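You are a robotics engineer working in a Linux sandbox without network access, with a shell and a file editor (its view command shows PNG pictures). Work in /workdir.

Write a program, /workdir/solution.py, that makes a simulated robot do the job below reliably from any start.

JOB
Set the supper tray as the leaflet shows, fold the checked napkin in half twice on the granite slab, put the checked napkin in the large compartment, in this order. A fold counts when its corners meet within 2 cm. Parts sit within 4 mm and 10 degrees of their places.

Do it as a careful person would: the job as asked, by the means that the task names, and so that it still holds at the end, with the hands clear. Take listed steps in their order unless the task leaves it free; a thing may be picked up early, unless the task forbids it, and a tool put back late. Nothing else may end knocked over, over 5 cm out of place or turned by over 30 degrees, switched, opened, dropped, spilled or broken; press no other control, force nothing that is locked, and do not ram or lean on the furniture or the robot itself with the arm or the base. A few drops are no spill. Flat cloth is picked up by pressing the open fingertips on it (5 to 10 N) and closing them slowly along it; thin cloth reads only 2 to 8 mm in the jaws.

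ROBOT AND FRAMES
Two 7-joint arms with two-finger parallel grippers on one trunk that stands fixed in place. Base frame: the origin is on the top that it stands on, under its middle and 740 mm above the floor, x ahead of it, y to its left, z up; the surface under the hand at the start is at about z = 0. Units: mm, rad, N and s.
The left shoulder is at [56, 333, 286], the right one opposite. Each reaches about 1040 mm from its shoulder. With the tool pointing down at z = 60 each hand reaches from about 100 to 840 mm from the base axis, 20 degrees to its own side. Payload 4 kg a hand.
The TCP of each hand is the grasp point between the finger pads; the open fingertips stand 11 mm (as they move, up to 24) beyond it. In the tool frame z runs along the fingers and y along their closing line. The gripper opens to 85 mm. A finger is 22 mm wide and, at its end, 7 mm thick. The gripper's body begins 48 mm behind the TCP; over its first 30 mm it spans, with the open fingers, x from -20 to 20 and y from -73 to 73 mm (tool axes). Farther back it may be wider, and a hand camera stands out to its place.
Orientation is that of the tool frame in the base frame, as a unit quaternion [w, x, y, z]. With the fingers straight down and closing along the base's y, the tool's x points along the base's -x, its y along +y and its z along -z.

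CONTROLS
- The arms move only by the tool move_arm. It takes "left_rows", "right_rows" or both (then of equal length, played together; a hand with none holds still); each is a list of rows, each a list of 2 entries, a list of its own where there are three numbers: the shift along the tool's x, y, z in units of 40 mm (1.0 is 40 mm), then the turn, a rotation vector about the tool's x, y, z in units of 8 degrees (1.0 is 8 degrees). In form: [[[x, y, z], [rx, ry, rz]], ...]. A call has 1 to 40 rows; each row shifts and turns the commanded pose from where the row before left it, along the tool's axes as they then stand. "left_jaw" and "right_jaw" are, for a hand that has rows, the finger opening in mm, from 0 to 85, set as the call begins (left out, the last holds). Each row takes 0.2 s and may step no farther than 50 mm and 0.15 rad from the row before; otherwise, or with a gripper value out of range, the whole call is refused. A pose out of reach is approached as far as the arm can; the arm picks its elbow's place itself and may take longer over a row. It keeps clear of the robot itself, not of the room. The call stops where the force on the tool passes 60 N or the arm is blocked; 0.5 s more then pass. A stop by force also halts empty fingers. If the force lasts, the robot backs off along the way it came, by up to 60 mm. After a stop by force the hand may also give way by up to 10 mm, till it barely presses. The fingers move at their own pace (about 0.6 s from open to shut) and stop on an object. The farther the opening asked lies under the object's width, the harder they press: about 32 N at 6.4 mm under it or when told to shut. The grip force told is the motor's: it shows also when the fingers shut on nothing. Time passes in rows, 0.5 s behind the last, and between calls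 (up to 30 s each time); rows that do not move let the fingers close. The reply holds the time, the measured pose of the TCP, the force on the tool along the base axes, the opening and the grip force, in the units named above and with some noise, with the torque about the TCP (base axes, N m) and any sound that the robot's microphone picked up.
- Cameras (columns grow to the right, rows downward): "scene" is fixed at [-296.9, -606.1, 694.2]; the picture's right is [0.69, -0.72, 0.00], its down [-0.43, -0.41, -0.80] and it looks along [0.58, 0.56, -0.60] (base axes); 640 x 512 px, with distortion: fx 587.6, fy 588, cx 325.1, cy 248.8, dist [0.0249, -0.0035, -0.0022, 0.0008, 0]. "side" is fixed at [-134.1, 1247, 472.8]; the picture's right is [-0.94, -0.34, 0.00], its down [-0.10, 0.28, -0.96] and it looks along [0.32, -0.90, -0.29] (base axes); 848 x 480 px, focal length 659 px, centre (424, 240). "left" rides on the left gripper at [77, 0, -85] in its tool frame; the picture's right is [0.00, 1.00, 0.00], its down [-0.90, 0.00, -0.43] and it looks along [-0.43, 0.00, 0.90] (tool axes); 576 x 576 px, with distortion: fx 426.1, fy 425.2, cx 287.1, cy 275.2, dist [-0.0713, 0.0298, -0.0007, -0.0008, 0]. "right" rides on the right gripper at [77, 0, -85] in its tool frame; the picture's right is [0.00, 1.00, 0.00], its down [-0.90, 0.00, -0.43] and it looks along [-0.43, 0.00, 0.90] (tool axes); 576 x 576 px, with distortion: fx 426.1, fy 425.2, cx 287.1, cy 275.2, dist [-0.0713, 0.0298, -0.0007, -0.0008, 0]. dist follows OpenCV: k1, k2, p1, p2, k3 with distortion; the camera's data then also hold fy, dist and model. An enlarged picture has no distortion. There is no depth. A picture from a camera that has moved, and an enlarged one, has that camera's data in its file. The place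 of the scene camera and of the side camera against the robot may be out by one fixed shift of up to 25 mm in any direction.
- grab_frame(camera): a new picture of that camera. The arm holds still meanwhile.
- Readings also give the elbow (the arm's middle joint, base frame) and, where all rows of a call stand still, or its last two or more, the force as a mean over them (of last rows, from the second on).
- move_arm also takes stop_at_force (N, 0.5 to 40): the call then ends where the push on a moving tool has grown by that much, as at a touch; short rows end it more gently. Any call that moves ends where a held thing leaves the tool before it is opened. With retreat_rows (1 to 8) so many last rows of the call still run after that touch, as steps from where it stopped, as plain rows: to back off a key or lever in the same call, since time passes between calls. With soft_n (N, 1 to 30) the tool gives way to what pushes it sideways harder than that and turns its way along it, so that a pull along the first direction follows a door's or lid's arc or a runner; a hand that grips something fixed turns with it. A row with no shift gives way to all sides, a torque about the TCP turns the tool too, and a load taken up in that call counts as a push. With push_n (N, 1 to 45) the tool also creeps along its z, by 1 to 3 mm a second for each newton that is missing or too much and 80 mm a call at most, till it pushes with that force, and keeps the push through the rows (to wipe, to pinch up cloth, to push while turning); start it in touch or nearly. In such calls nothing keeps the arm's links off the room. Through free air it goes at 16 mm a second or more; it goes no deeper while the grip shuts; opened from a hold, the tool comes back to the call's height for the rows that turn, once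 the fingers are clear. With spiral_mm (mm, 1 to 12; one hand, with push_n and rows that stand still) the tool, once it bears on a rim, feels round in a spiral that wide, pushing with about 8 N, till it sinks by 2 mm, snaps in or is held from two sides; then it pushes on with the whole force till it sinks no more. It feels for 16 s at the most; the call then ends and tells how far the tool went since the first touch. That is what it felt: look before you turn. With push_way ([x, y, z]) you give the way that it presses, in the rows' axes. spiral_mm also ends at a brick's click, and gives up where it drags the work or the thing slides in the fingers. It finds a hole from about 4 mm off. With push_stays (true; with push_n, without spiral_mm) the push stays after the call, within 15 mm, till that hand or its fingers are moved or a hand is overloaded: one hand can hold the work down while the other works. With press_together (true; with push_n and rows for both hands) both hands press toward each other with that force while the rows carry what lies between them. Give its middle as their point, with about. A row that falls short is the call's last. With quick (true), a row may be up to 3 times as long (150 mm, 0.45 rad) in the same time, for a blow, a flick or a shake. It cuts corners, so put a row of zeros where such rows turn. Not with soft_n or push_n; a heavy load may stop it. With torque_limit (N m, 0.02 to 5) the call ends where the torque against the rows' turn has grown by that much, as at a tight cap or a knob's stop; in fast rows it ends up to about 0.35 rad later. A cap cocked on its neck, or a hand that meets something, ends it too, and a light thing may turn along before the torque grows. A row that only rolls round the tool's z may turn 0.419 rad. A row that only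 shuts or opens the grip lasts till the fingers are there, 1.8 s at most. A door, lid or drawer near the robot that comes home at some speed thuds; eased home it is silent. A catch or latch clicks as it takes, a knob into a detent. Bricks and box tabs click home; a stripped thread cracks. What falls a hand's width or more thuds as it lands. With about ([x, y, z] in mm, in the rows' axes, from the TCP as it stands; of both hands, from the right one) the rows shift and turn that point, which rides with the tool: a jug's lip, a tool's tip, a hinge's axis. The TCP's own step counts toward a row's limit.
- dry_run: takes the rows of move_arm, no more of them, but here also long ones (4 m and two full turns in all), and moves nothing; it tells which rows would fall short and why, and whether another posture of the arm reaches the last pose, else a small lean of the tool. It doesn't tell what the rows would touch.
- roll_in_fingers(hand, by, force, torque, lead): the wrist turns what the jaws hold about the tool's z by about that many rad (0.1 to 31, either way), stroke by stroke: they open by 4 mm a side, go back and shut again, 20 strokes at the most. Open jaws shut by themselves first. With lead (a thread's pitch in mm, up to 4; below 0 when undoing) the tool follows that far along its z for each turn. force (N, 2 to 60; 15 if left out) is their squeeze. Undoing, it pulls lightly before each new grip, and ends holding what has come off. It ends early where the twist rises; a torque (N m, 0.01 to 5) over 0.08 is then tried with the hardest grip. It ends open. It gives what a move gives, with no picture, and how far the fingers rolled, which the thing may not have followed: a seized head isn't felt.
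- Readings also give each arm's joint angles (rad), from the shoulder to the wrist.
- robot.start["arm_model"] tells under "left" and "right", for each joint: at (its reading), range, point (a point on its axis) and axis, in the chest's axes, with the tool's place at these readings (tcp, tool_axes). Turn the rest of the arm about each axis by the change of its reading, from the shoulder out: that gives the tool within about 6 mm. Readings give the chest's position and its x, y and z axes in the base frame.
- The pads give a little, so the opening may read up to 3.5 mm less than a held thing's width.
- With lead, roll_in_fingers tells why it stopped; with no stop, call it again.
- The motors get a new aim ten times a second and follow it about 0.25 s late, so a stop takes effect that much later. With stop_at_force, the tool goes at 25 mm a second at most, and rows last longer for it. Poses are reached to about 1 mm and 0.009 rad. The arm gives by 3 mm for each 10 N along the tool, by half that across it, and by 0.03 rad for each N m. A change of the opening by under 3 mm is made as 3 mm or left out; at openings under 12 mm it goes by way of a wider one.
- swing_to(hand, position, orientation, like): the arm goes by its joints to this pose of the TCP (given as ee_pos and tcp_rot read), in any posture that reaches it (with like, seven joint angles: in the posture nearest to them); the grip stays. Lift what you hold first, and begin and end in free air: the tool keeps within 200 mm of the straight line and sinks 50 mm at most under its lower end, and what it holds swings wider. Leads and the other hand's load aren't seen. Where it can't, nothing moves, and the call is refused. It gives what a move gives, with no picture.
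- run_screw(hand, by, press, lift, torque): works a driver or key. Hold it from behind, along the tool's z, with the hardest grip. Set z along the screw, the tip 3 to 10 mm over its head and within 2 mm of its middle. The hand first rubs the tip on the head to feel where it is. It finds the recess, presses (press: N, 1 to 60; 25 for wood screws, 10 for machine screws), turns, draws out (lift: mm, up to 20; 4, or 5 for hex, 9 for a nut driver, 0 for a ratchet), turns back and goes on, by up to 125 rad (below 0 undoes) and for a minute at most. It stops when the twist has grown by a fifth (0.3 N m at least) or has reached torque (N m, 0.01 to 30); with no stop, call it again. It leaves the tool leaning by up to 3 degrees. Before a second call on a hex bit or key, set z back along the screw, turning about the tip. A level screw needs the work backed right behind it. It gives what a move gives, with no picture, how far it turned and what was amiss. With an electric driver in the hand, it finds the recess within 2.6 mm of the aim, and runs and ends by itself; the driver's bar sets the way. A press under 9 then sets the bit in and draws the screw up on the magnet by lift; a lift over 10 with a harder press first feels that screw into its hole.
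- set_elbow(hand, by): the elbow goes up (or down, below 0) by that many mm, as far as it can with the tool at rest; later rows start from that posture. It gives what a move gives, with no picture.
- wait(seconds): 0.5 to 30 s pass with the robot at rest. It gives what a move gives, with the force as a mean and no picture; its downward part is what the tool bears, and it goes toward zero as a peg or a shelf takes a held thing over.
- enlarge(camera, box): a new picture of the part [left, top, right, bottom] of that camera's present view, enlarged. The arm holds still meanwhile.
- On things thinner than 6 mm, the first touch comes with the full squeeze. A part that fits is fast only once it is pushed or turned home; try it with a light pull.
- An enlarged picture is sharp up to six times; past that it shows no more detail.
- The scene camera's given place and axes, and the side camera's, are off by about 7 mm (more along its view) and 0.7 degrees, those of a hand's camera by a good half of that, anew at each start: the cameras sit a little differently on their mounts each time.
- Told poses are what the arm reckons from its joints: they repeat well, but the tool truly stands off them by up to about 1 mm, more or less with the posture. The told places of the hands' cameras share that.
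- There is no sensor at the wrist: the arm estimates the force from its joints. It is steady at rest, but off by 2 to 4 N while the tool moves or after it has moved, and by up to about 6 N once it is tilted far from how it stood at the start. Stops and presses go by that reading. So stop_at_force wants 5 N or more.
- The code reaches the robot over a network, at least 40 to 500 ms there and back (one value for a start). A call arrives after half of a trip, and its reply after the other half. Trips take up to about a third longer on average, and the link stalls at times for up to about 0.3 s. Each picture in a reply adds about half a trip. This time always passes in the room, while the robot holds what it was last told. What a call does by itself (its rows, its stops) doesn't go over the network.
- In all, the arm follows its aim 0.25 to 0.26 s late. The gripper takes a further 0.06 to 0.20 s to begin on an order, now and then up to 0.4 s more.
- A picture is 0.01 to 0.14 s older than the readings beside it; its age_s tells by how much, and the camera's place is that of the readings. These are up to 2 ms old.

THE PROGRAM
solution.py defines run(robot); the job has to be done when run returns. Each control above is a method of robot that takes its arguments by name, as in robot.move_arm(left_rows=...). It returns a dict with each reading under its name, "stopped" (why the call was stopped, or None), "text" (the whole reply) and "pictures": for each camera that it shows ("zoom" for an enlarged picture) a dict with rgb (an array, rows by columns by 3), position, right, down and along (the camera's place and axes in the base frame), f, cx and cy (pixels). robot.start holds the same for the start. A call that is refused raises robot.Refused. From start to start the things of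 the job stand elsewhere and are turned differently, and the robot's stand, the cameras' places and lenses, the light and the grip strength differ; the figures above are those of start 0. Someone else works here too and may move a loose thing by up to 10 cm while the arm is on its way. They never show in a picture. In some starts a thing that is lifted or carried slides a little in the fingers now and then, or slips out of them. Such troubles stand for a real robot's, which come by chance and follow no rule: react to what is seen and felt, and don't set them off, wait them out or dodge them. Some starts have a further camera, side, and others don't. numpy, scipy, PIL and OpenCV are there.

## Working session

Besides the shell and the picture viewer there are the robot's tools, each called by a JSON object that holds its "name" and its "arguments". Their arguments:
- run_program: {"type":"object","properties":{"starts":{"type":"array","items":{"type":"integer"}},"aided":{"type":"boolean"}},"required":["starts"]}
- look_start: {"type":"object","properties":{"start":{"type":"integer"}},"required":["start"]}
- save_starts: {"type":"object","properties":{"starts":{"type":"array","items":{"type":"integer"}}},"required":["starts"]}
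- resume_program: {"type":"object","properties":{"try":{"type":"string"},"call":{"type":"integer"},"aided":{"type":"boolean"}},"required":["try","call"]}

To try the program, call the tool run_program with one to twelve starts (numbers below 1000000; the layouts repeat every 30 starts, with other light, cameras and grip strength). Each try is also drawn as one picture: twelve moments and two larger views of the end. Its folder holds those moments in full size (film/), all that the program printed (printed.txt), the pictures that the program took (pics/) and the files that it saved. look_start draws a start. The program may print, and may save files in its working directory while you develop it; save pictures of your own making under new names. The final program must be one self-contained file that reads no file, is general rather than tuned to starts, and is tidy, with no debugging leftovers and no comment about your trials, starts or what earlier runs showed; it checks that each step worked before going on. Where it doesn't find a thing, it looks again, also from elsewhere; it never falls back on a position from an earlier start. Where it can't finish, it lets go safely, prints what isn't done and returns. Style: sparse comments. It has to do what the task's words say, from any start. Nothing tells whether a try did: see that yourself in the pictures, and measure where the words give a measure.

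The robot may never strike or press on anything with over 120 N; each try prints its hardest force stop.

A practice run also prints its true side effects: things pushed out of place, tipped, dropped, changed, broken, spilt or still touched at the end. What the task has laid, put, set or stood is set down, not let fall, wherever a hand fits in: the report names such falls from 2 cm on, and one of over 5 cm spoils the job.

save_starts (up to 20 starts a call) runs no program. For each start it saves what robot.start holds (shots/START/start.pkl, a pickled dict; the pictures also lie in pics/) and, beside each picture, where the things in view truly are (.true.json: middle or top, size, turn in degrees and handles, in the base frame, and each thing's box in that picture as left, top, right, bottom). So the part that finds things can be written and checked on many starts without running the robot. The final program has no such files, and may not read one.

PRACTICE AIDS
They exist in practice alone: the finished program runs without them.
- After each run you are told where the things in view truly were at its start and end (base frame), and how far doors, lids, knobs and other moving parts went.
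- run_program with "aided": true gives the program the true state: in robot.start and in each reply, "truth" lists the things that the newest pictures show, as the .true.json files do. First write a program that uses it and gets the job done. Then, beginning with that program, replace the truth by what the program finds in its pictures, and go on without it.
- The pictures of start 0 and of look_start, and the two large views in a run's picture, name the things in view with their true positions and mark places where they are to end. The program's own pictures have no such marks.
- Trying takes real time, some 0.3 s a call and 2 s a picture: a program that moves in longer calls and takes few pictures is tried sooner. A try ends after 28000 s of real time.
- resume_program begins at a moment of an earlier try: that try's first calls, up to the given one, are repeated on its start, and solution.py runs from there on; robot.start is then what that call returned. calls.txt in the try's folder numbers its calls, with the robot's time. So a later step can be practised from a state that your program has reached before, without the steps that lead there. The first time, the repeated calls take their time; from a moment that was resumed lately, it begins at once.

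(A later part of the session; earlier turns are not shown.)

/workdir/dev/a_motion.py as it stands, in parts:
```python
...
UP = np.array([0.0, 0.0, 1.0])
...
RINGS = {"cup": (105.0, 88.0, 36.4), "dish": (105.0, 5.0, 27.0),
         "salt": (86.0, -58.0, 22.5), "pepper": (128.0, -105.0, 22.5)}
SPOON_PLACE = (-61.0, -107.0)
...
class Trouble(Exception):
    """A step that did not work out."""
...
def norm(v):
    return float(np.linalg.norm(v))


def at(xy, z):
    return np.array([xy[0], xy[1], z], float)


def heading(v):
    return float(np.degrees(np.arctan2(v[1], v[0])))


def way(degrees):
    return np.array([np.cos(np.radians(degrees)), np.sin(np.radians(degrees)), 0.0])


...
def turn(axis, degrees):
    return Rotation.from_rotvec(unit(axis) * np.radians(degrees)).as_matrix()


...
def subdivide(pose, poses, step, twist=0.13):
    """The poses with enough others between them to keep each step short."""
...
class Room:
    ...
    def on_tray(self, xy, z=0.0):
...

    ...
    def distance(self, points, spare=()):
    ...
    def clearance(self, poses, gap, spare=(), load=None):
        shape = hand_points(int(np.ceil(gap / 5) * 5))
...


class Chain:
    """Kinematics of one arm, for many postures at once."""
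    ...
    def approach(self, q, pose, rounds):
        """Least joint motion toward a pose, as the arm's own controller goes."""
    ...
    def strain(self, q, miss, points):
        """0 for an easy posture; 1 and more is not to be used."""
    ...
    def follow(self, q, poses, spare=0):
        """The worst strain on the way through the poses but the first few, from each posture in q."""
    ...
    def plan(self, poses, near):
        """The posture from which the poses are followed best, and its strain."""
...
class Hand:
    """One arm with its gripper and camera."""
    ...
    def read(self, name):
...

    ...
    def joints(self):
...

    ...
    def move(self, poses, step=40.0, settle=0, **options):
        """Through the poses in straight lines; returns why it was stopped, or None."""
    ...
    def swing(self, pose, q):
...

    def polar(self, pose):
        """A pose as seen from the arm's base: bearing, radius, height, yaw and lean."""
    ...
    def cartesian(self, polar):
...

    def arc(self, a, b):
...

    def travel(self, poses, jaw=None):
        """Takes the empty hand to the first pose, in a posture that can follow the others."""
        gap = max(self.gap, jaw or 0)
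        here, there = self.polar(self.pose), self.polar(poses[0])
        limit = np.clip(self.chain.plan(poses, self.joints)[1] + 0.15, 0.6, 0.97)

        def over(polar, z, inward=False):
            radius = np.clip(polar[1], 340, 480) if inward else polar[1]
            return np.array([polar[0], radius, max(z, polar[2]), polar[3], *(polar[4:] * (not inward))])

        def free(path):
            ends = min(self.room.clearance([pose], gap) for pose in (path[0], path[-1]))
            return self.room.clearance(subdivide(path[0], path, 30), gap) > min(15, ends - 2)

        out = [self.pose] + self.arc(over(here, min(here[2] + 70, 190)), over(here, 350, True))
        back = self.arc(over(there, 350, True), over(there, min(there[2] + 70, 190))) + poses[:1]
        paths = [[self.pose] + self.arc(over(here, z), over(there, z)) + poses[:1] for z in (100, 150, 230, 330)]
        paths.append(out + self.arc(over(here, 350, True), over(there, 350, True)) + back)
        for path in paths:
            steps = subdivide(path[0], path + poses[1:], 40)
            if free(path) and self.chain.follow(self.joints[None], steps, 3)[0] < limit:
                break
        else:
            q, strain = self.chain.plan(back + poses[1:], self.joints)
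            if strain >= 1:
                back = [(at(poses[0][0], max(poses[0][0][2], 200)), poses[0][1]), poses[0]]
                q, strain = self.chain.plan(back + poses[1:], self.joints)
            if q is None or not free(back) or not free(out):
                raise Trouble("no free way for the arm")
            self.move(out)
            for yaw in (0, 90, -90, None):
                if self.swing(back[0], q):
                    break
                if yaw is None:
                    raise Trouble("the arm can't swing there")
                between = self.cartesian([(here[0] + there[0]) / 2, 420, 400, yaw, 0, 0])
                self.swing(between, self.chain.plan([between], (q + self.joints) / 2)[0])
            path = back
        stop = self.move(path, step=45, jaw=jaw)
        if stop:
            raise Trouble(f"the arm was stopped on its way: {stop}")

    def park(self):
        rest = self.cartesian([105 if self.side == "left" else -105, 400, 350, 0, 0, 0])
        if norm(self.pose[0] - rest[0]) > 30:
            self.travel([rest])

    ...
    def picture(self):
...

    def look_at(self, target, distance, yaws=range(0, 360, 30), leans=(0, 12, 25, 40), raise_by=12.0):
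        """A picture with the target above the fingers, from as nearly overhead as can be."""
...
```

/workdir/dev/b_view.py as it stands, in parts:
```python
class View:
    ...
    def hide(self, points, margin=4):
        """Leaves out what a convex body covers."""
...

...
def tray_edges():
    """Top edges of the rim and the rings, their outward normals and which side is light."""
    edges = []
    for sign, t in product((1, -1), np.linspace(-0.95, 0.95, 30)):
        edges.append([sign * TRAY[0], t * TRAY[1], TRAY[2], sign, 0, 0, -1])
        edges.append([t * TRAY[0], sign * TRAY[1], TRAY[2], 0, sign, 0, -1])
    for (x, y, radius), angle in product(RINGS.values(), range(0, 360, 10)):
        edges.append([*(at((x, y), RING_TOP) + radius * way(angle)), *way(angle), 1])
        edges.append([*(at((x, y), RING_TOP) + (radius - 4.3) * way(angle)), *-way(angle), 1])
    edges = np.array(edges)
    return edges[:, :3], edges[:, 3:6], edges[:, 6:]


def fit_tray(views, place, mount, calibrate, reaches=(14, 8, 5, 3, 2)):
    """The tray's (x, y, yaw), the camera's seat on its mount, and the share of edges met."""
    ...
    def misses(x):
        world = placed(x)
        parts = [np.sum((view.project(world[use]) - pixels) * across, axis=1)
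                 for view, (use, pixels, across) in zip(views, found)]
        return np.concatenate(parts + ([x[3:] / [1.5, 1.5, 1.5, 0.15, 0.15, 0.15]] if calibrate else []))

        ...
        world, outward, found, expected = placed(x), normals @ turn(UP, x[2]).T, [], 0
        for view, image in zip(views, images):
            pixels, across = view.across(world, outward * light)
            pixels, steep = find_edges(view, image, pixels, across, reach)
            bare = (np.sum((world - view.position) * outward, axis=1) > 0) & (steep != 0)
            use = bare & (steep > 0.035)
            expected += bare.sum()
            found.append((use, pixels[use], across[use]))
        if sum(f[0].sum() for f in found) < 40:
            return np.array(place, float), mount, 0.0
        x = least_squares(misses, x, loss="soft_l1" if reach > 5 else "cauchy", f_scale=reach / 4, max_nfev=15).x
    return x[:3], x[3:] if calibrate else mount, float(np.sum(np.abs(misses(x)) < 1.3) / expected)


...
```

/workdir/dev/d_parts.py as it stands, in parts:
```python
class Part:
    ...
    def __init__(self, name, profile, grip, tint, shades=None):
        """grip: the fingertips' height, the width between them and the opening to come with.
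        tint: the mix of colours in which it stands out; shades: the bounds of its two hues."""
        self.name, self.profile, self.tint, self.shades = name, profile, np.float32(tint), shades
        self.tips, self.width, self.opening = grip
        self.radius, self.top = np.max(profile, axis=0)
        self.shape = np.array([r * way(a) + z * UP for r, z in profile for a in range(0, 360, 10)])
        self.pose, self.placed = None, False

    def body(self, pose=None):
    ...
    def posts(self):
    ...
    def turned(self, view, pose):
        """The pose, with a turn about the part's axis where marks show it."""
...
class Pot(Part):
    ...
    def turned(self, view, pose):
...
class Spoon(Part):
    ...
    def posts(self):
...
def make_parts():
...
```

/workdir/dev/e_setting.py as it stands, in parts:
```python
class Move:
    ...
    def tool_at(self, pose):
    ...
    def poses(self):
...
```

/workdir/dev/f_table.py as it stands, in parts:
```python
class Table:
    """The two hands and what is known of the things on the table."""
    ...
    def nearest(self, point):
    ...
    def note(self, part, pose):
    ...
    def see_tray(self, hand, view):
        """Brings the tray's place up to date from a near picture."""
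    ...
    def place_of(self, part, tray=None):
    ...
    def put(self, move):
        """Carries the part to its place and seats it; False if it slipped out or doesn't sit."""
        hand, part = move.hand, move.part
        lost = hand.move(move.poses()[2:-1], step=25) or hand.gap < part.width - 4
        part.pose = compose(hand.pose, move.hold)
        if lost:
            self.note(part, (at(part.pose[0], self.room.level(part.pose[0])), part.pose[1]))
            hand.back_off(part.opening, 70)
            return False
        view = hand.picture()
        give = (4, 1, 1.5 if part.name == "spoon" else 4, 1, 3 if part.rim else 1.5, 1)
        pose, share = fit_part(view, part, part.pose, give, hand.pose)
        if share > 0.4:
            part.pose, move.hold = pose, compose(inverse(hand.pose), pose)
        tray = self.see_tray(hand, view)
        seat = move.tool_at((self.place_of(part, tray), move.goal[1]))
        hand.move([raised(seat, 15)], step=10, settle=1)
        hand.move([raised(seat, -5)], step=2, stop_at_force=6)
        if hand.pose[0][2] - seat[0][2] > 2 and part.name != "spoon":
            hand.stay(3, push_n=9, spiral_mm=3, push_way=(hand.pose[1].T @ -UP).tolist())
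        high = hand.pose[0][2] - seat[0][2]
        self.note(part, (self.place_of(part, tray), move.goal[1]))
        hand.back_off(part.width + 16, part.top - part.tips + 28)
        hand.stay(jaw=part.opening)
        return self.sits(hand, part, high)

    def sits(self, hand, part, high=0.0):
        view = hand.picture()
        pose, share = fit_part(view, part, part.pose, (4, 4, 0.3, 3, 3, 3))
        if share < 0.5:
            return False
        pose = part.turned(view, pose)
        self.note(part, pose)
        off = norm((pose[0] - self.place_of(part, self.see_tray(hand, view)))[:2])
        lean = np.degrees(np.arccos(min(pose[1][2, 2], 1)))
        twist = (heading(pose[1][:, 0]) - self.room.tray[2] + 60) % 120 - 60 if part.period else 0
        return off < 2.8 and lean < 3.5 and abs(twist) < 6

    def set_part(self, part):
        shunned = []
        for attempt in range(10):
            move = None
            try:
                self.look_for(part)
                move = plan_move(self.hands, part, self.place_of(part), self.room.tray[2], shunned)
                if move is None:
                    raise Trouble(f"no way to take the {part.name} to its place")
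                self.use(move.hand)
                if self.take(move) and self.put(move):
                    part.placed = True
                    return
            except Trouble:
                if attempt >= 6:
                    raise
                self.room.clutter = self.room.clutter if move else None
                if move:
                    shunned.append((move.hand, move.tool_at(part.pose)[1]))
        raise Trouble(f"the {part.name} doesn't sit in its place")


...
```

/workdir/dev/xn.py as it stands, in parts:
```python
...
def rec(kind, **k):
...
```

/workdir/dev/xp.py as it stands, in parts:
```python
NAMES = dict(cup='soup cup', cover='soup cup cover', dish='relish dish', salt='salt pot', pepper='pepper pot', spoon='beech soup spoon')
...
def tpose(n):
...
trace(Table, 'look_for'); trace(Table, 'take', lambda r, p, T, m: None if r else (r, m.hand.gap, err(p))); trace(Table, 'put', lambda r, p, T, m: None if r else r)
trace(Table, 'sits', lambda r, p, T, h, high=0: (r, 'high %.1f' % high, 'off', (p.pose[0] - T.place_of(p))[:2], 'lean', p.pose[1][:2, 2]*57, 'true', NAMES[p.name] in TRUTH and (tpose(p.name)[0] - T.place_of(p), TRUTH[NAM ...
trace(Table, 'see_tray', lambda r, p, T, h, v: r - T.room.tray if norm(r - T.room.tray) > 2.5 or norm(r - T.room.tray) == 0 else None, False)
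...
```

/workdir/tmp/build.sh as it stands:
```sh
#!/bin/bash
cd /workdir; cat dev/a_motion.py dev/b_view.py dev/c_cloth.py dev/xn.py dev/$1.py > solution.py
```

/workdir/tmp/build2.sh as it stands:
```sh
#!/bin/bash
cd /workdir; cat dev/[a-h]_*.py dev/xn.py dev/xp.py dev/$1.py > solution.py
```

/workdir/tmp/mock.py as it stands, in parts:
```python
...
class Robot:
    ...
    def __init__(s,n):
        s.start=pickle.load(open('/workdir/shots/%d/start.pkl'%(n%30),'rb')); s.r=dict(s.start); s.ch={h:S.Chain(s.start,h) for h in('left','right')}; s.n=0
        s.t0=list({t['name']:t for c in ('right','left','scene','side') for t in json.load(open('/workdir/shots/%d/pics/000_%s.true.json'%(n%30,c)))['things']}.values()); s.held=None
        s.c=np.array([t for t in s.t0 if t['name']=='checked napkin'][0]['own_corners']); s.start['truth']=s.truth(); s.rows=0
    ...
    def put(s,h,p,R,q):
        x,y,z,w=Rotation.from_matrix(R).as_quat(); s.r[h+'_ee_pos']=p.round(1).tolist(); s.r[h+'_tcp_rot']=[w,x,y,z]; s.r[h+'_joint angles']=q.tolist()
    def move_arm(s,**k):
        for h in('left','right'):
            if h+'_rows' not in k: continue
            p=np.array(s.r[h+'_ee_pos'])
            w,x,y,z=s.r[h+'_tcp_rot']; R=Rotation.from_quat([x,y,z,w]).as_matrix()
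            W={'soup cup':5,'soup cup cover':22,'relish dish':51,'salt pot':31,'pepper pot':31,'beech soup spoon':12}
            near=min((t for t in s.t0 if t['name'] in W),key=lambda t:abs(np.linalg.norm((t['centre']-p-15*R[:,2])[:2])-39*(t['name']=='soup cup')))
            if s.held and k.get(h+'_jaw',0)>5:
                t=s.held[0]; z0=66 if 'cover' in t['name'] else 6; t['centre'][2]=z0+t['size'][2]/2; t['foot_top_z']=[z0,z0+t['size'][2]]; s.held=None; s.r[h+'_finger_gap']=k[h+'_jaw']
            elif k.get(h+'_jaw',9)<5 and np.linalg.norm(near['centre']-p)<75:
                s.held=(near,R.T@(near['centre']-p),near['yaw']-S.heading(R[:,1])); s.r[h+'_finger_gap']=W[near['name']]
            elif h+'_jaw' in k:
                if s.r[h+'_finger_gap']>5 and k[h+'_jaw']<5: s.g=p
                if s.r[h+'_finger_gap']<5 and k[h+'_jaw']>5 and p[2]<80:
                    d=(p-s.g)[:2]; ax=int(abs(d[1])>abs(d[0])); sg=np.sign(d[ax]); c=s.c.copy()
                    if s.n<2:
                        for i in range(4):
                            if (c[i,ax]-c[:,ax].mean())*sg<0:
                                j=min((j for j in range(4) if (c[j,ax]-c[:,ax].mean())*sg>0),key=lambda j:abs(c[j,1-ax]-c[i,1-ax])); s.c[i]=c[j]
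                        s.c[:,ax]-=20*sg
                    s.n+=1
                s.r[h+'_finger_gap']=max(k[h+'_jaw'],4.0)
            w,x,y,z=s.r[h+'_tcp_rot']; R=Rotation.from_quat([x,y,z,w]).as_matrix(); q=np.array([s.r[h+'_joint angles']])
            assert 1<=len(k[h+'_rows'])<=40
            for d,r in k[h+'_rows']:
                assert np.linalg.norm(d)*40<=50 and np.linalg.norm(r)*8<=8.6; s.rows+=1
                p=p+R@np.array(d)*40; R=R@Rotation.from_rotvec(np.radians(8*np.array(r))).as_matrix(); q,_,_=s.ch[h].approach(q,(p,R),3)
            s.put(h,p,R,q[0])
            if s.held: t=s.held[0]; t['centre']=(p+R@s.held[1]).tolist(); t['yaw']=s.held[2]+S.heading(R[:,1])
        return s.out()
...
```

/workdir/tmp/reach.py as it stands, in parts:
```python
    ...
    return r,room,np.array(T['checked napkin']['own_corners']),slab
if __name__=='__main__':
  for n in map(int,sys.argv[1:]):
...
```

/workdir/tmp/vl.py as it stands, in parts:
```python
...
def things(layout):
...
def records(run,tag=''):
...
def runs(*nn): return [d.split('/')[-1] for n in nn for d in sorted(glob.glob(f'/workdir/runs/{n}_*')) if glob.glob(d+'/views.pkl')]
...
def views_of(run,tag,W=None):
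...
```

```bash
cd /workdir; grep LOC runs/026_start5460/log.txt | cut -c1-300; tail -42 runs/026_start5463/log.txt | cut -c1-250
```

```text
LOC use  ('left', array([357.4, 130.5,  -0.8]), array([ 3.4, -1.7, 14.2, -0.1, -0.1, -0. ])) #25
LOC survey  ([array([552.1, 177.8,   0. ])], [('cup', array([276.9, 378.4])), ('cover', array([344.6, 317.6])), ('dish', array([461. , 333.8])), ('salt', array([447.9, 455. ])), ('pepper', array([531.9, 530.9])), ('spoon', array([193.9, 417.2]))]) #25
LOC see_tray  [0. 0. 0.] #37
LOC see_tray  [0. 0. 0.] #43
5.0 move_arm right {'right_rows': 21} -> [-44.0, -716.4, 349.8] F [1.2, 0.5, -1.0] T [-0.16, 0.27, -0.21] gap 85.3 0.2 q [-1.48, 0.22, 0.46, 1.49, -0.1, 1.46, 0.1]  real 7.7
10.7 move_arm left {'left_rows': 24, 'left_jaw': 85.0} -> [246.8, 63.0, 513.8] F [-0.1, 0.4, 0.5] T [-0.13, -0.07, -0.07] gap 85.3 0.0 q [1.23, -0.18, 0.19, 1.41, 0.06, 1.58, -0.06]  real 9.4
15.7 move_arm left {'left_rows': 17, 'left_jaw': 85.0} -> [386.3, 329.6, 513.7] F [-1.8, 0.1, 0.9] T [-0.22, -0.31, -0.12] gap 85.3 0.0 q [0.88, -0.25, 0.58, 1.42, 0.22, 1.6, -0.24]  real 8.7
20.7 move_arm left {'left_rows': 17, 'left_jaw': 85.0} -> [246.4, 597.6, 514.9] F [2.6, 0.6, 1.7] T [-0.25, 0.2, 0.02] gap 85.3 0.1 q [0.46, -0.4, 0.78, 1.42, 0.48, 1.7, -0.51]  real 6.1
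25.5 move_arm left {'left_rows': 17} -> [-43.6, 717.0, 350.4] F [0.8, 1.8, 1.4] T [-0.32, -0.06, -0.14] gap 85.3 0.1 q [0.36, -0.62, 1.52, 1.51, 0.62, 1.65, -0.62]  real 6.4
29.9 move_arm right {'right_rows': 17, 'right_jaw': 85.0} -> [246.8, -594.5, 513.8] F [-1.4, -0.3, -1.1] T [-0.15, -0.23, 0.07] gap 85.3 0.1 q [-1.03, -0.18, -0.05, 1.41, -0.01, 1.57, 0.02]  real 5.2
34.7 move_arm right {'right_rows': 17, 'right_jaw': 85.0} -> [386.9, -331.1, 513.2] F [-1.3, -0.7, -1.8] T [-0.01, -0.22, -0.11] gap 85.3 0.0 q [-0.66, -0.19, -0.46, 1.39, -0.14, 1.58, 0.17]  real 5.4
39.5 move_arm right {'right_rows': 17, 'right_jaw': 85.0} -> [246.6, -63.2, 516.6] F [0.1, -1.3, 0.0] T [0.02, 0.0, 0.02] gap 85.3 0.0 q [-0.32, -0.29, -0.77, 1.38, -0.37, 1.66, 0.41]  real 6.5
49.4 move_arm right {'right_rows': 15, 'right_jaw': 85.0} -> [314.7, -211.5, 345.6] F [-1.9, 0.0, -0.2] T [-0.06, -0.26, 0.1] gap 85.3 0.1 q [-0.88, -0.58, -0.88, 1.95, -0.33, 1.26, -0.3]  real 11.1
51.7 move_arm right {'right_rows': 4, 'right_jaw': 85.0} -> [314.7, -211.2, 346.6] F [-2.1, 0.2, -0.8] T [-0.1, -0.32, 0.08] gap 85.3 0.0 q [-0.88, -0.58, -0.88, 1.95, -0.33, 1.26, -0.3]  real 3.0
56.8 move_arm right {'right_rows': 18, 'right_jaw': 85.0} -> [333.0, -265.6, 345.4] F [-0.6, 1.9, 0.0] T [-0.38, 0.07, -0.22] gap 85.3 0.2 q [-0.4, -0.21, -0.21, 1.97, -0.39, 1.28, 1.32]  real 6.1
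LOC use  ('right', array([ 356.5, -224.7,   -0.6]), array([ 0. ,  0.6, -1.6,  0. , -0.2, -0. ])) #20
LOC survey  ([array([ 550.9, -178.6,    0. ]), array([553.3, 605.1,   0. ])], [('cup', array([ 99.4, -75.8])), ('cover', array([260.4, -16.9])), ('dish', array([402.1, -48.8])), ('salt', array([433.4, 115.2])), ('pepper', array([480.1, 146.5])), ('sp
69.6 move_arm right {'right_rows': 19, 'right_jaw': 85.0} -> [128.0, -123.4, 229.2] F [0.3, 0.9, 0.2] T [-0.4, 0.06, -0.12] gap 85.3 0.1 q [0.0, -0.29, -0.69, 2.33, -0.48, 1.05, 1.66]  real 17.6
78.8 move_arm right {'right_rows': 30, 'right_jaw': 30.0} -> [125.9, -45.8, 119.0] F [-1.6, -0.5, -0.7] T [-0.1, -0.21, -0.1] gap 30.3 0.0 q [-0.87, -0.88, -1.52, 2.25, -0.98, 1.19, -0.91]  real 13.3
LOC moved soup cup [  98.  -72.   34. -141.    0.] [  58. -105.   34. -145.    0.] call 23 move_arm [125.9 -45.8 119. ]
LOC take cup (False, 30.3, array([-0.2, -2.4,  0. ])) #24
82.3 move_arm right {'right_rows': 9} -> [137.5, 1.4, 350.0] F [-0.2, 0.0, -1.0] T [-0.17, -0.04, -0.07] gap 30.3 0.0 q [-0.78, -0.67, -1.24, 1.62, -0.63, 1.73, -1.27]  real 3.9
88.4 swing_to right {} -> [3.2, 5.0, 350.4] F [-0.6, 0.1, -0.1] T [-0.13, -0.14, -0.07] gap 30.3 0.1 q [0.95, 0.14, -0.9, 1.62, 0.11, 1.43, -0.81]  real 7.1
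89.7 move_arm right {'right_rows': 8, 'right_jaw': 85.0} -> [3.3, 1.9, 346.9] F [-0.1, 0.2, -0.5] T [-0.25, 0.17, 0.06] gap 84.7 0.1 q [0.94, 0.13, -0.9, 1.64, 0.1, 1.42, -0.8] ["right hand out of reach, approached as far as the arm can: row 2 (row 2
LOC stopped stopped in row 3 (right hand): the arm was blocked (arm near the robot's body); the commanded pose is now the measured one
LOC trouble in travel the arm was stopped on its way: stopped in row 3 (right hand): the arm was blocked (arm near the robot's body); the commanded pose is now the measured one
LOC trouble in look_for the arm was stopped on its way: stopped in row 3 (right hand): the arm was blocked (arm near the robot's body); the commanded pose is now the measured one
91.2 move_arm right {'right_rows': 3} -> [3.4, 4.8, 350.0] F [-1.1, -0.5, -1.5] T [-0.13, 0.0, 0.04] gap 84.7 0.1 q [0.95, 0.14, -0.9, 1.63, 0.11, 1.43, -0.81]  real 2.0
92.4 swing_to right {} -> [3.4, 4.8, 349.8] F [-1.5, -0.1, -0.6] T [-0.11, -0.08, -0.01] gap 84.7 0.0 q [0.99, 0.13, -0.84, 1.63, 0.1, 1.43, -0.8]  real 1.5
93.7 move_arm right {'right_rows': 8, 'right_jaw': 85.0} -> [4.3, -2.4, 344.7] F [-0.8, 1.3, 0.5] T [-0.27, -0.05, -0.08] gap 84.7 0.0 q [0.97, 0.09, -0.84, 1.67, 0.08, 1.4, -0.77] ["right hand out of reach, approached as far as the arm can: row 2 (r
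LOC trouble in travel the arm was stopped on its way: out of reach
LOC trouble in look_for the arm was stopped on its way: out of reach
95.2 move_arm right {'right_rows': 9, 'right_jaw': 85.0} -> [4.3, -2.5, 343.8] F [-0.6, 1.1, 0.6] T [-0.2, -0.02, -0.11] gap 84.7 0.1 q [0.97, 0.1, -0.84, 1.67, 0.08, 1.39, -0.77] ["right hand out of reach, approached as far as the arm can: row 3 (ro
LOC trouble in travel the arm was stopped on its way: out of reach
LOC trouble in look_for the arm was stopped on its way: out of reach
96.7 move_arm right {'right_rows': 9, 'right_jaw': 85.0} -> [4.3, -2.5, 343.8] F [-0.4, 1.0, 0.5] T [-0.2, 0.01, -0.11] gap 84.7 0.0 q [0.97, 0.1, -0.84, 1.67, 0.08, 1.39, -0.77] ["right hand out of reach, approached as far as the arm can: row 3 (row
LOC trouble in travel the arm was stopped on its way: out of reach
LOC trouble in look_for the arm was stopped on its way: out of reach
98.3 move_arm right {'right_rows': 9, 'right_jaw': 85.0} -> [4.3, -2.5, 343.8] F [-0.4, 1.2, 0.6] T [-0.21, 0.01, -0.1] gap 84.7 0.0 q [0.97, 0.1, -0.84, 1.67, 0.08, 1.39, -0.77] ["right hand out of reach, approached as far as the arm can: row 3 (row
LOC trouble in travel the arm was stopped on its way: out of reach
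LOC trouble in look_for the arm was stopped on its way: out of reach
99.8 move_arm right {'right_rows': 9, 'right_jaw': 85.0} -> [4.3, -2.5, 343.8] F [-0.4, 1.0, 0.6] T [-0.2, 0.0, -0.1] gap 84.7 0.1 q [0.97, 0.1, -0.84, 1.67, 0.08, 1.39, -0.77] ["right hand out of reach, approached as far as the arm can: row 3 (row 3
LOC trouble in travel the arm was stopped on its way: out of reach
LOC trouble in look_for the arm was stopped on its way: out of reach
```

```bash
cd /workdir; python - <<'EOF'
s=open('dev/a_motion.py').read()
i=s.index('    def travel(self'); j=s.index('    def park(self')
s=s[:i]+'''    def travel(self, poses, jaw=None):
        """Takes the empty hand to the first pose, in a posture that can follow the others."""
        gap = max(self.gap, jaw or 0)
        here, there = self.polar(self.pose), self.polar(poses[0])
        limit = np.clip(self.chain.plan(poses, self.joints)[1] + 0.15, 0.6, 0.97)
        margin = min(15, self.room.clearance([self.pose, poses[0]], gap) - 2)

        def over(polar, z, radii=None):
            radius, lean = (polar[1], polar[4:]) if radii is None else (np.clip(polar[1], *radii), (0, 0))
            return np.array([polar[0], radius, max(z, polar[2]), polar[3], *lean])

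        def free(path):
            return self.room.clearance(subdivide(path[0], path, 30), gap) > margin

        def climbs(polar):
            paths = [self.arc(over(polar, min(polar[2] + 70, 190)), over(polar, 350, radii))
                     for radii in ((340, 480), (250, 480), (0, 600))]
            paths.append([self.cartesian(over(polar, 200))])
            return [path for path in paths if free([self.cartesian(polar)] + path)]

        outs, backs = climbs(here), [path[::-1] + poses[:1] for path in climbs(there)]
        paths = [self.arc(over(here, z), over(there, z)) + poses[:1] for z in (100, 150, 230, 330)]
        paths += [out + self.arc(self.polar(out[-1]), self.polar(back[0])) + back for out, back in zip(outs[:1], backs)]
        for path in paths:
            steps = subdivide(self.pose, path + poses[1:], 40)
            if free([self.pose] + path) and self.chain.follow(self.joints[None], steps, 3)[0] < limit:
                break
        else:
            plans = [(*self.chain.plan(back + poses[1:], self.joints), back) for back in backs]
            plans = [plan for plan in plans if plan[0] is not None]
            if not outs or not plans:
                raise Trouble("no free way for the arm")
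            q, _, path = min(plans, key=lambda plan: max(plan[1], 0.99))
            self.move(outs[0])
            for yaw in (0, 90, -90, None):
                if self.swing(path[0], q):
                    break
                if yaw is None:
                    raise Trouble("the arm can't swing there")
                between = self.cartesian([np.clip((here[0] + there[0]) / 2, -45, 45), 420, 400, yaw, 0, 0])
                self.swing(between, self.chain.plan([between], (q + self.joints) / 2)[0])
        stop = self.move(path, step=45, jaw=jaw)
        if stop:
            raise Trouble(f"the arm was stopped on its way: {stop}")

'''+s[j:]
open('dev/a_motion.py','w').write(s)
s=open('dev/xp.py').read()
s=s.replace("lambda r, p, T, h, high=0:","lambda r, p, T, h, _, high=0:")
open('dev/xp.py','w').write(s)
EOF
cat > tmp/t23.py <<'EOF'
exec(open('/workdir/tmp/vl.py').read())
RUNS=[r for r in runs('025')+['024_start5402'] if records(r,'near')]
for n in ('cup','cover','dish','salt','pepper','spoon'):
  for tag in ('over','after'):
    E=[]
    for run in RUNS:
      for v in views_of(run,tag+' '+n)[:1]:
        for p in make_parts():
            if NAMES[p.name] in v.rec['truth']: v.hide(p.body(tpose(v.rec,p.name)))
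        P,_,q=fit_tray([v],v.rec['tray'],v.hand.mount,False,(12,7,4,3)); xy=RINGS.get(n,RINGS['cup'] if n=='cover' else SPOON_PLACE)[:2]
        f=lambda t:at(t,0)+turn(UP,t[2])@at(xy,0)
        E.append('%.1f,%.1f/%.2f'%(*(f(P)-f(v.rec['tray']))[:2],q))
    print(n,tag,*E)
EOF
python tmp/t23.py; cat tmp/t11.py
```

```text
cup over -0.8,0.2/0.97 -0.8,-1.4/0.74 -2.1,0.6/0.95 0.0,0.0/0.00 0.0,0.0/0.00 0.4,-0.6/0.92 -0.2,0.5/0.97 0.8,-0.1/0.91 -1.0,-0.7/0.73 0.0,0.0/0.00
cup after -0.8,-0.3/0.95 -0.3,-0.9/0.61 -1.5,0.6/0.97 0.0,0.0/0.00 0.0,0.0/0.00 0.2,-0.6/0.94 0.2,0.3/0.95 1.0,-0.2/0.92 -1.0,-0.5/0.81 0.0,0.0/0.00
cover over 0.0,0.0/0.00 -1.9,1.2/0.81 -1.3,0.8/0.98 0.7,-0.6/0.99 -0.9,1.6/0.97 -0.4,-0.2/1.00 0.1,0.5/0.97 0.6,-0.5/0.98 0.0,0.0/0.00 -0.0,-1.0/1.00
cover after -1.0,0.1/0.96 -1.6,1.1/0.85 -0.7,0.8/0.98 0.4,-0.7/0.99 -1.0,1.7/0.97 -0.7,0.1/0.99 0.1,0.6/0.98 0.4,-0.5/0.99 0.0,0.0/0.00 -0.4,-1.0/1.00
dish over -0.9,-0.3/0.89 -0.9,1.3/0.78 -2.0,-2.3/0.83 0.2,-0.8/0.79 0.1,1.5/0.73 -0.4,0.1/0.55 0.4,0.1/0.88 -0.1,-0.9/0.84 0.0,0.0/0.00 -0.3,-0.7/0.91
dish after -1.1,0.7/0.72 -0.9,1.1/0.96 -2.3,-2.4/0.86 0.2,-0.6/0.91 0.2,1.4/0.95 -0.4,0.2/0.89 0.4,0.6/0.86 -0.3,-0.2/0.90 -0.6,1.0/0.86 -0.1,-0.4/0.91
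salt over -0.9,-1.2/0.96 0.4,1.6/0.61 -2.3,-1.0/0.79 0.2,-0.2/0.90 -0.7,0.3/0.85 0.0,0.8/0.77 -1.0,-0.5/0.80 -0.2,-0.5/0.83 -0.3,1.2/0.81 0.0,0.0/0.00
salt after -0.5,-1.1/0.99 0.6,1.1/0.76 -2.3,-1.5/0.93 0.4,-0.1/0.94 -0.2,0.2/0.96 0.1,0.5/0.74 -0.7,-0.4/0.91 -0.1,-0.4/0.95 -0.2,0.9/0.80 -0.6,-0.4/0.95
pepper over -1.4,0.5/0.79 -0.9,1.1/0.85 -1.7,0.8/0.68 -0.1,-1.0/0.94 0.2,1.2/0.99 -0.4,-0.2/0.95 -1.1,0.2/0.68 -0.2,-0.4/0.93 -0.4,-0.0/0.86 -0.8,-1.2/0.80
pepper after -1.4,0.4/0.74 -0.6,1.2/0.90 -1.3,0.7/0.90 0.1,-1.0/0.94 0.6,1.0/0.98 -0.6,-0.1/0.95 -0.5,0.2/0.98 0.1,-0.5/0.91 -0.5,0.3/0.88 -0.7,-1.0/0.92
spoon over 0.0,0.0/0.00 0.0,0.0/0.00 0.0,0.0/0.00 0.0,0.0/0.00 0.0,0.0/0.00 0.0,0.0/0.00 0.0,0.0/0.00 0.0,0.0/0.00 0.0,0.0/0.00
spoon after 0.0,0.0/0.00 0.0,0.0/0.00 0.0,0.0/0.00 0.0,0.0/0.00 0.0,0.0/0.00 0.0,0.0/0.00 0.0,0.0/0.00 0.0,0.0/0.00 0.0,0.0/0.00
exec(open('/workdir/tmp/vl.py').read())
NAMES=dict(cup='soup cup',cover='soup cup cover',dish='relish dish',salt='salt pot',pepper='pepper pot',spoon='beech soup spoon')
class R: pass
for l in map(int,sys.argv[1:]):
    r=R(); r.start=pickle.load(open(f'shots/{l}/start.pkl','rb')); T=things(l); room=Room(); tr=np.array(T['granite slab']['top'])+[-14,370,0]; room.tray=np.array([tr[0],tr[1],-1.]); room.leaflets=[(at(np.array(T['leaflet']['centre'])-[96,-2,0],0),-1.,212)]
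    hands=[Hand(r,dict(r.start),room,s) for s in('left','right')]; parts=make_parts(); hands.sort(key=lambda h:norm(h.chain.base-tr-[0,100,0]))
    for n,p in parts.items():
        p.pose=(at(T[NAMES[n]]['centre'],0),turn(UP,T[NAMES[n]]['yaw']+90)); room.posts[n]=p.posts()
        if n in('salt','pepper'): p.period=120
    out=[]
    for n,p in parts.items():
        xy=(-61,-107) if n=='spoon' else RINGS['cup' if n=='cover' else n][:2]; g=at(tr,0)+turn(UP,-1)@at(xy,66 if n=='cover' else 6); t=time.time()
        m=plan_move(hands,p,g,-1)
        if m is None: out.append(f'{n} NONE {time.time()-t:.0f}s'); p.pose=(g,np.eye(3))
        else:
            R0=m.tool_at(p.pose)[1]; out.append('%s %s p%d h%d/%d %.0fs'%(n,m.hand.side[0],round(np.degrees(np.arcsin(R0[2,0]))),np.mean([q[0][2] for q in m.path]),max(q[0][2] for q in m.path),time.time()-t)); p.pose=m.goal
        room.posts[n]=p.posts()
    print(l,' | '.join(out),flush=True)
```

```bash
cd /workdir; python - <<'EOF'
s=open('dev/b_view.py').read()
s=s.replace("np.linspace(-0.95, 0.95, 30)","np.linspace(-0.97, 0.97, 50)")
s=s.replace('''        return np.concatenate(parts + ([x[3:] / [1.5, 1.5, 1.5, 0.15, 0.15, 0.15]] if calibrate else []))''','''        return np.concatenate(parts + [x[3:] / [1.5, 1.5, 1.5, 0.15, 0.15, 0.15] if calibrate else (x - place) * [0.5, 0.5, 4]])''')
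s=s.replace("for f in found) < 40:","for f in found) < 20:").replace("float(np.sum(np.abs(misses(x)) < 1.3) / expected)","float(np.sum(np.abs(misses(x)[:-3]) < 1.3) / expected)")
open('dev/b_view.py','w').write(s)
s=open('dev/f_table.py').read()
s=s.replace('''        seat = move.tool_at((self.place_of(part, tray), move.goal[1]))''','''        seat = move.tool_at((self.place_of(part, tray) + part.bias, move.goal[1]))''')
i=s.index('    def sits('); j=s.index('    def set_part')
s=s[:i]+'''    def sits(self, hand, part, high=0.0):
        """Whether the part is seen in its place. Nothing guides the spoon, so its aim is corrected."""
        loose = isinstance(part, Spoon)
        view = hand.look_at(self.room.on_tray((0, -70), 12), 330) if loose else hand.picture()
        pose, share = fit_part(view, part, part.pose, (4, 4, 0.3, 3 * (not loose), 3 * (not loose), 3))
        if share < 0.5:
            return False
        self.note(part, part.turned(view, pose))
        off = at(pose[0] - self.place_of(part, self.see_tray(hand, view)), 0)
        lean = np.degrees(np.arccos(min(pose[1][2, 2], 1)))
        twist = (heading(part.pose[1][:, 0]) - self.room.tray[2] + 60) % 120 - 60 if part.period else 0
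        if loose and 2.2 < norm(off) < 6:
            part.bias = part.bias - 0.8 * off
        return norm(off) < (2.2 if loose else 2.8) and lean < 3.5 and abs(twist) < 6

'''+s[j:]
s=s.replace('''part.name != "spoon"''','''not isinstance(part, Spoon)''').replace('''1.5 if part.name == "spoon" else 4''','''1.5 if isinstance(part, Spoon) else 4''')
open('dev/f_table.py','w').write(s)
s=open('dev/d_parts.py').read()
s=s.replace("self.pose, self.placed = None, False","self.pose, self.placed, self.bias = None, False, np.zeros(3)")
open('dev/d_parts.py','w').write(s)
EOF
python tmp/t23.py | grep -E "cup|spoon"
cat > tmp/mc.py <<'EOF'
exec(open('/workdir/tmp/vl.py').read())
class Robot:
    class Refused(Exception): pass
    def __init__(s,n):
        s.start=pickle.load(open('/workdir/shots/%d/start.pkl'%(n%30),'rb')); s.r=dict(s.start); s.ch={h:Chain(s.start,h) for h in('left','right')}; s.rows=0; s.swings=0; s.worst=0; s.width=None
    def put(s,h,p,R,q):
        x,y,z,w=Rotation.from_matrix(R).as_quat(); s.r[h+'_ee_pos']=p.tolist(); s.r[h+'_tcp_rot']=[w,x,y,z]; s.r[h+'_joint angles']=q.tolist()
    def move_arm(s,**k):
        for h in('left','right'):
            if h+'_rows' not in k: continue
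            p=np.array(s.r[h+'_ee_pos']); w,x,y,z=s.r[h+'_tcp_rot']; R=Rotation.from_quat([x,y,z,w]).as_matrix(); q=np.array([s.r[h+'_joint angles']])
            if h+'_jaw' in k: s.r[h+'_finger_gap']=max(k[h+'_jaw'],s.width or 0)
            for d,r in k[h+'_rows']:
                assert np.linalg.norm(d)*40<=50 and np.linalg.norm(r)*8<=8.6; s.rows+=1
                p=p+R@np.array(d)*40; R=R@Rotation.from_rotvec(np.radians(8*np.array(r))).as_matrix(); q,m,pts=s.ch[h].approach(q,(p,R),3); s.worst=max(s.worst,s.ch[h].strain(q,m,pts)[0])
            s.put(h,p,R,q[0])
        return dict(s.r,text='',stopped=None)
    def swing_to(s,hand,position,orientation,like):
        w,x,y,z=orientation; s.swings+=1; s.put(hand,np.array(position),Rotation.from_quat([x,y,z,w]).as_matrix(),np.array(like)); return dict(s.r,text='',stopped=None)
Hand.picture=lambda s:None
def fit_part(v,p,pose,*a): return pose,1.0
def scene(l):
    r=Robot(l); T=Table(r); th=things(l); room=T.room; T.slab=np.array(th['granite slab']['top']); tr=T.slab+[-14,370,0]; room.tray=np.array([tr[0],tr[1],-1.]); room.leaflets=[(at(np.array(th['leaflet']['centre'])-[96,-2,0],0),-1.)]
    T.hands=T.nearest(room.on_tray((0,100)))
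    for h in T.hands: h.calibrated=True
    for p in T.parts:
        T.note(p,(at(th[NAMES[p.name]]['centre'],0),turn(UP,th[NAMES[p.name]]['yaw']+90)))
        if isinstance(p,Pot): p.period=120
    return r,T,th
if __name__=='__main__' and sys.argv[0].endswith('mc.py'):
  for seed in range(int(sys.argv[1]),int(sys.argv[2])):
    l=seed%30; rng=np.random.default_rng(seed); r,T,th=scene(l); room=T.room; out=[]
    T.see_tray=lambda h,v:room.tray; T.sits=lambda *a:True
    for part in T.parts:
        r.width=part.width; state=dict(n=0)
        def notice(view,p,sought=True):
            if sought:
                state['n']+=1
                if state['n']==2:
                    for _ in range(100):
                        pose=(p.pose[0]+rng.uniform(45,100)*way(rng.uniform(0,360)),turn(UP,rng.normal(0,10))@p.pose[1]); keep=room.posts['trunk']; room.posts['trunk']=keep[:3]
                        ok=room.distance(p.body(pose)*[1,1,0]+[0,0,5],(p.name,'table')).min()>15 and pose[0][1]<room.tray[1]+425-p.radius; room.posts['trunk']=keep
                        if ok: T.note(p,pose); break
            return True
        T.notice=notice; t=time.time(); r.worst=0
        try: T.set_part(part); out.append('%s %d %.1f %.0fs'%(part.name,state['n'],r.worst,time.time()-t))
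        except Trouble as e: out.append('%s FAIL %s %s'%(part.name,part.pose[0][:2].round(),e)); T.note(part,(T.place_of(part),np.eye(3)))
    print(seed,' | '.join(out),r.rows,r.swings,flush=True)
EOF
(timeout 560 python tmp/mc.py 0 15 > tmp/r1.txt 2>&1 &); timeout 560 python tmp/mc.py 15 30 > tmp/r2.txt 2>&1; sleep 5; cat tmp/r1.txt tmp/r2.txt
```

```text
cup over -0.7,0.1/0.97 -0.7,-1.4/0.70 -2.1,0.6/0.97 0.4,-0.4/0.92 0.0,0.0/0.00 0.4,-0.6/0.92 -0.2,0.5/0.97 0.8,-0.1/0.89 -0.8,-0.7/0.70 0.0,0.0/0.00
cup after -0.8,-0.3/0.93 -0.1,-0.9/0.54 -1.4,0.6/0.98 1.0,-0.6/0.89 0.0,0.0/0.00 0.3,-0.5/0.91 0.2,0.3/0.93 1.0,-0.3/0.90 -0.9,-0.5/0.79 0.9,-0.8/1.00
spoon over 0.0,0.0/0.00 -0.6,-0.7/1.00 -1.5,1.9/1.00 0.0,0.0/0.00 0.0,0.0/0.00 0.0,0.0/0.00 0.5,-0.4/1.00 0.0,0.0/0.00 -0.8,0.5/1.00
spoon after 0.0,0.0/0.00 -0.6,-0.7/1.00 -1.8,1.8/1.00 0.0,0.0/0.00 0.0,0.0/0.00 0.0,0.0/0.00 0.5,-0.7/1.00 0.0,0.0/0.00 -0.6,-0.0/1.00
0 cup 4 0.9 3s | cover 4 0.3 2s | dish 4 0.1 1s | salt 4 0.1 3s | pepper 4 0.3 3s | spoon 4 0.7 2s 690 6
1 cup 4 0.9 3s | cover 4 0.3 2s | dish 4 0.4 2s | salt 4 0.1 3s | pepper 4 0.6 2s | spoon 4 0.6 2s 773 10
2 cup 4 1.1 2s | cover 4 0.3 1s | dish 4 0.5 1s | salt 4 0.3 2s | pepper 4 0.5 2s | spoon 4 0.7 2s 722 4
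3 cup 4 0.6 3s | cover 4 0.0 2s | dish 4 0.6 2s | salt 4 0.6 3s | pepper 4 0.2 3s | spoon 4 0.2 2s 743 5
4 cup 4 0.5 3s | cover 4 0.0 1s | dish 4 0.6 2s | salt 4 0.1 2s | pepper 4 0.2 2s | spoon 4 0.2 2s 716 5
5 cup 4 0.3 3s | cover 4 0.1 2s | dish 4 0.2 3s | salt 4 0.1 2s | pepper 4 0.4 2s | spoon 4 0.0 2s 1052 2
6 cup 4 0.6 3s | cover 4 0.4 2s | dish 4 0.0 2s | salt 4 0.1 3s | pepper 4 0.3 2s | spoon 4 0.9 3s 714 5
7 cup 4 0.7 3s | cover 4 0.4 2s | dish 4 0.4 1s | salt 4 0.3 3s | pepper 4 0.5 3s | spoon 4 0.4 2s 684 10
8 cup 4 1.0 2s | cover 4 0.3 1s | dish 4 0.4 1s | salt 4 0.0 2s | pepper 4 0.1 2s | spoon 4 0.8 2s 698 6
9 cup 4 0.6 3s | cover 4 0.0 2s | dish 4 0.3 2s | salt 4 0.2 3s | pepper 4 0.4 2s | spoon 4 0.7 2s 797 5
10 cup 4 0.5 2s | cover 4 0.4 2s | dish 4 0.9 2s | salt 4 0.3 2s | pepper 4 0.1 2s | spoon 4 0.7 2s 724 6
11 cup 4 1.3 2s | cover 4 0.4 2s | dish 4 0.3 1s | salt 4 0.5 2s | pepper 4 0.3 2s | spoon 4 2.1 3s 685 7
12 cup 4 0.6 3s | cover 4 0.8 2s | dish 4 0.0 2s | salt FAIL [685. 111.] no way to take the salt to its place | pepper 4 0.0 2s | spoon 4 0.3 2s 840 6
15 cup 4 0.7 3s | cover 4 0.5 2s | dish 4 0.5 2s | salt 4 0.4 3s | pepper 4 0.4 3s | spoon 4 0.9 5s 713 10
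16 cup 4 0.6 3s | cover 4 0.3 2s | dish 4 0.4 2s | salt 4 0.0 3s | pepper 4 0.0 2s | spoon 4 0.7 4s 730 5
17 cup 4 0.7 2s | cover 4 0.2 1s | dish 4 0.5 2s | salt 4 0.0 4s | pepper 4 0.4 2s | spoon 4 0.3 2s 748 5
18 cup 4 1.2 3s | cover 4 0.1 2s | dish 4 0.0 2s | salt 4 0.2 3s | pepper 4 0.0 2s | spoon 4 0.5 2s 907 5
19 cup 2 0.9 1s | cover 4 0.2 1s | dish 4 0.2 2s | salt 4 0.1 3s | pepper 4 0.7 3s | spoon 4 0.7 2s 626 6
20 cup 4 0.6 2s | cover 4 0.6 2s | dish 4 0.2 2s | salt 4 0.0 2s | pepper 4 0.2 3s | spoon 4 2.9 3s 721 5
21 cup 4 0.6 3s | cover 4 0.3 2s | dish 4 0.4 2s | salt 4 0.0 2s | pepper 4 0.0 2s | spoon 4 1.4 3s 1119 5
22 cup 4 0.4 3s | cover 4 0.0 2s | dish 4 0.1 2s | salt 4 0.0 2s | pepper 4 0.6 4s | spoon 4 1.0 2s 974 5
23 cup 4 0.5 3s | cover 4 0.4 2s | dish 4 0.4 2s | salt 4 0.5 2s | pepper 4 0.4 3s | spoon 4 0.6 2s 1046 2
24 cup 4 0.5 3s | cover 4 0.3 1s | dish 4 0.4 1s | salt 4 0.0 2s | pepper 4 1.0 3s | spoon 4 0.7 2s 667 8
25 cup 4 0.5 2s | cover 4 0.4 2s | dish 4 0.1 1s | salt 4 1.1 2s | pepper 4 0.3 2s | spoon 4 0.5 2s 715 6
26 cup 4 0.7 3s | cover 4 0.0 1s | dish 4 0.9 3s | salt 4 0.1 2s | pepper 4 0.3 2s | spoon 4 0.4 2s 817 4
27 cup 4 0.5 3s | cover 4 0.4 1s | dish 4 0.6 2s | salt 4 0.4 3s | pepper 4 0.5 2s | spoon 4 0.5 2s 867 3
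28 cup 4 0.6 3s | cover 4 0.2 1s | dish 4 0.1 2s | salt 4 0.1 2s | pepper 4 0.4 2s | spoon 4 0.9 2s 754 3
29 cup 4 0.6 3s | cover 4 0.2 1s | dish 4 0.5 2s | salt 4 0.5 2s | pepper 4 0.1 2s | spoon 4 0.2 2s 725 5
```

```bash
cd /workdir; bash tmp/build2.sh x22; python -c "import solution"; rm -f log.txt
```

```text
(no output)
```

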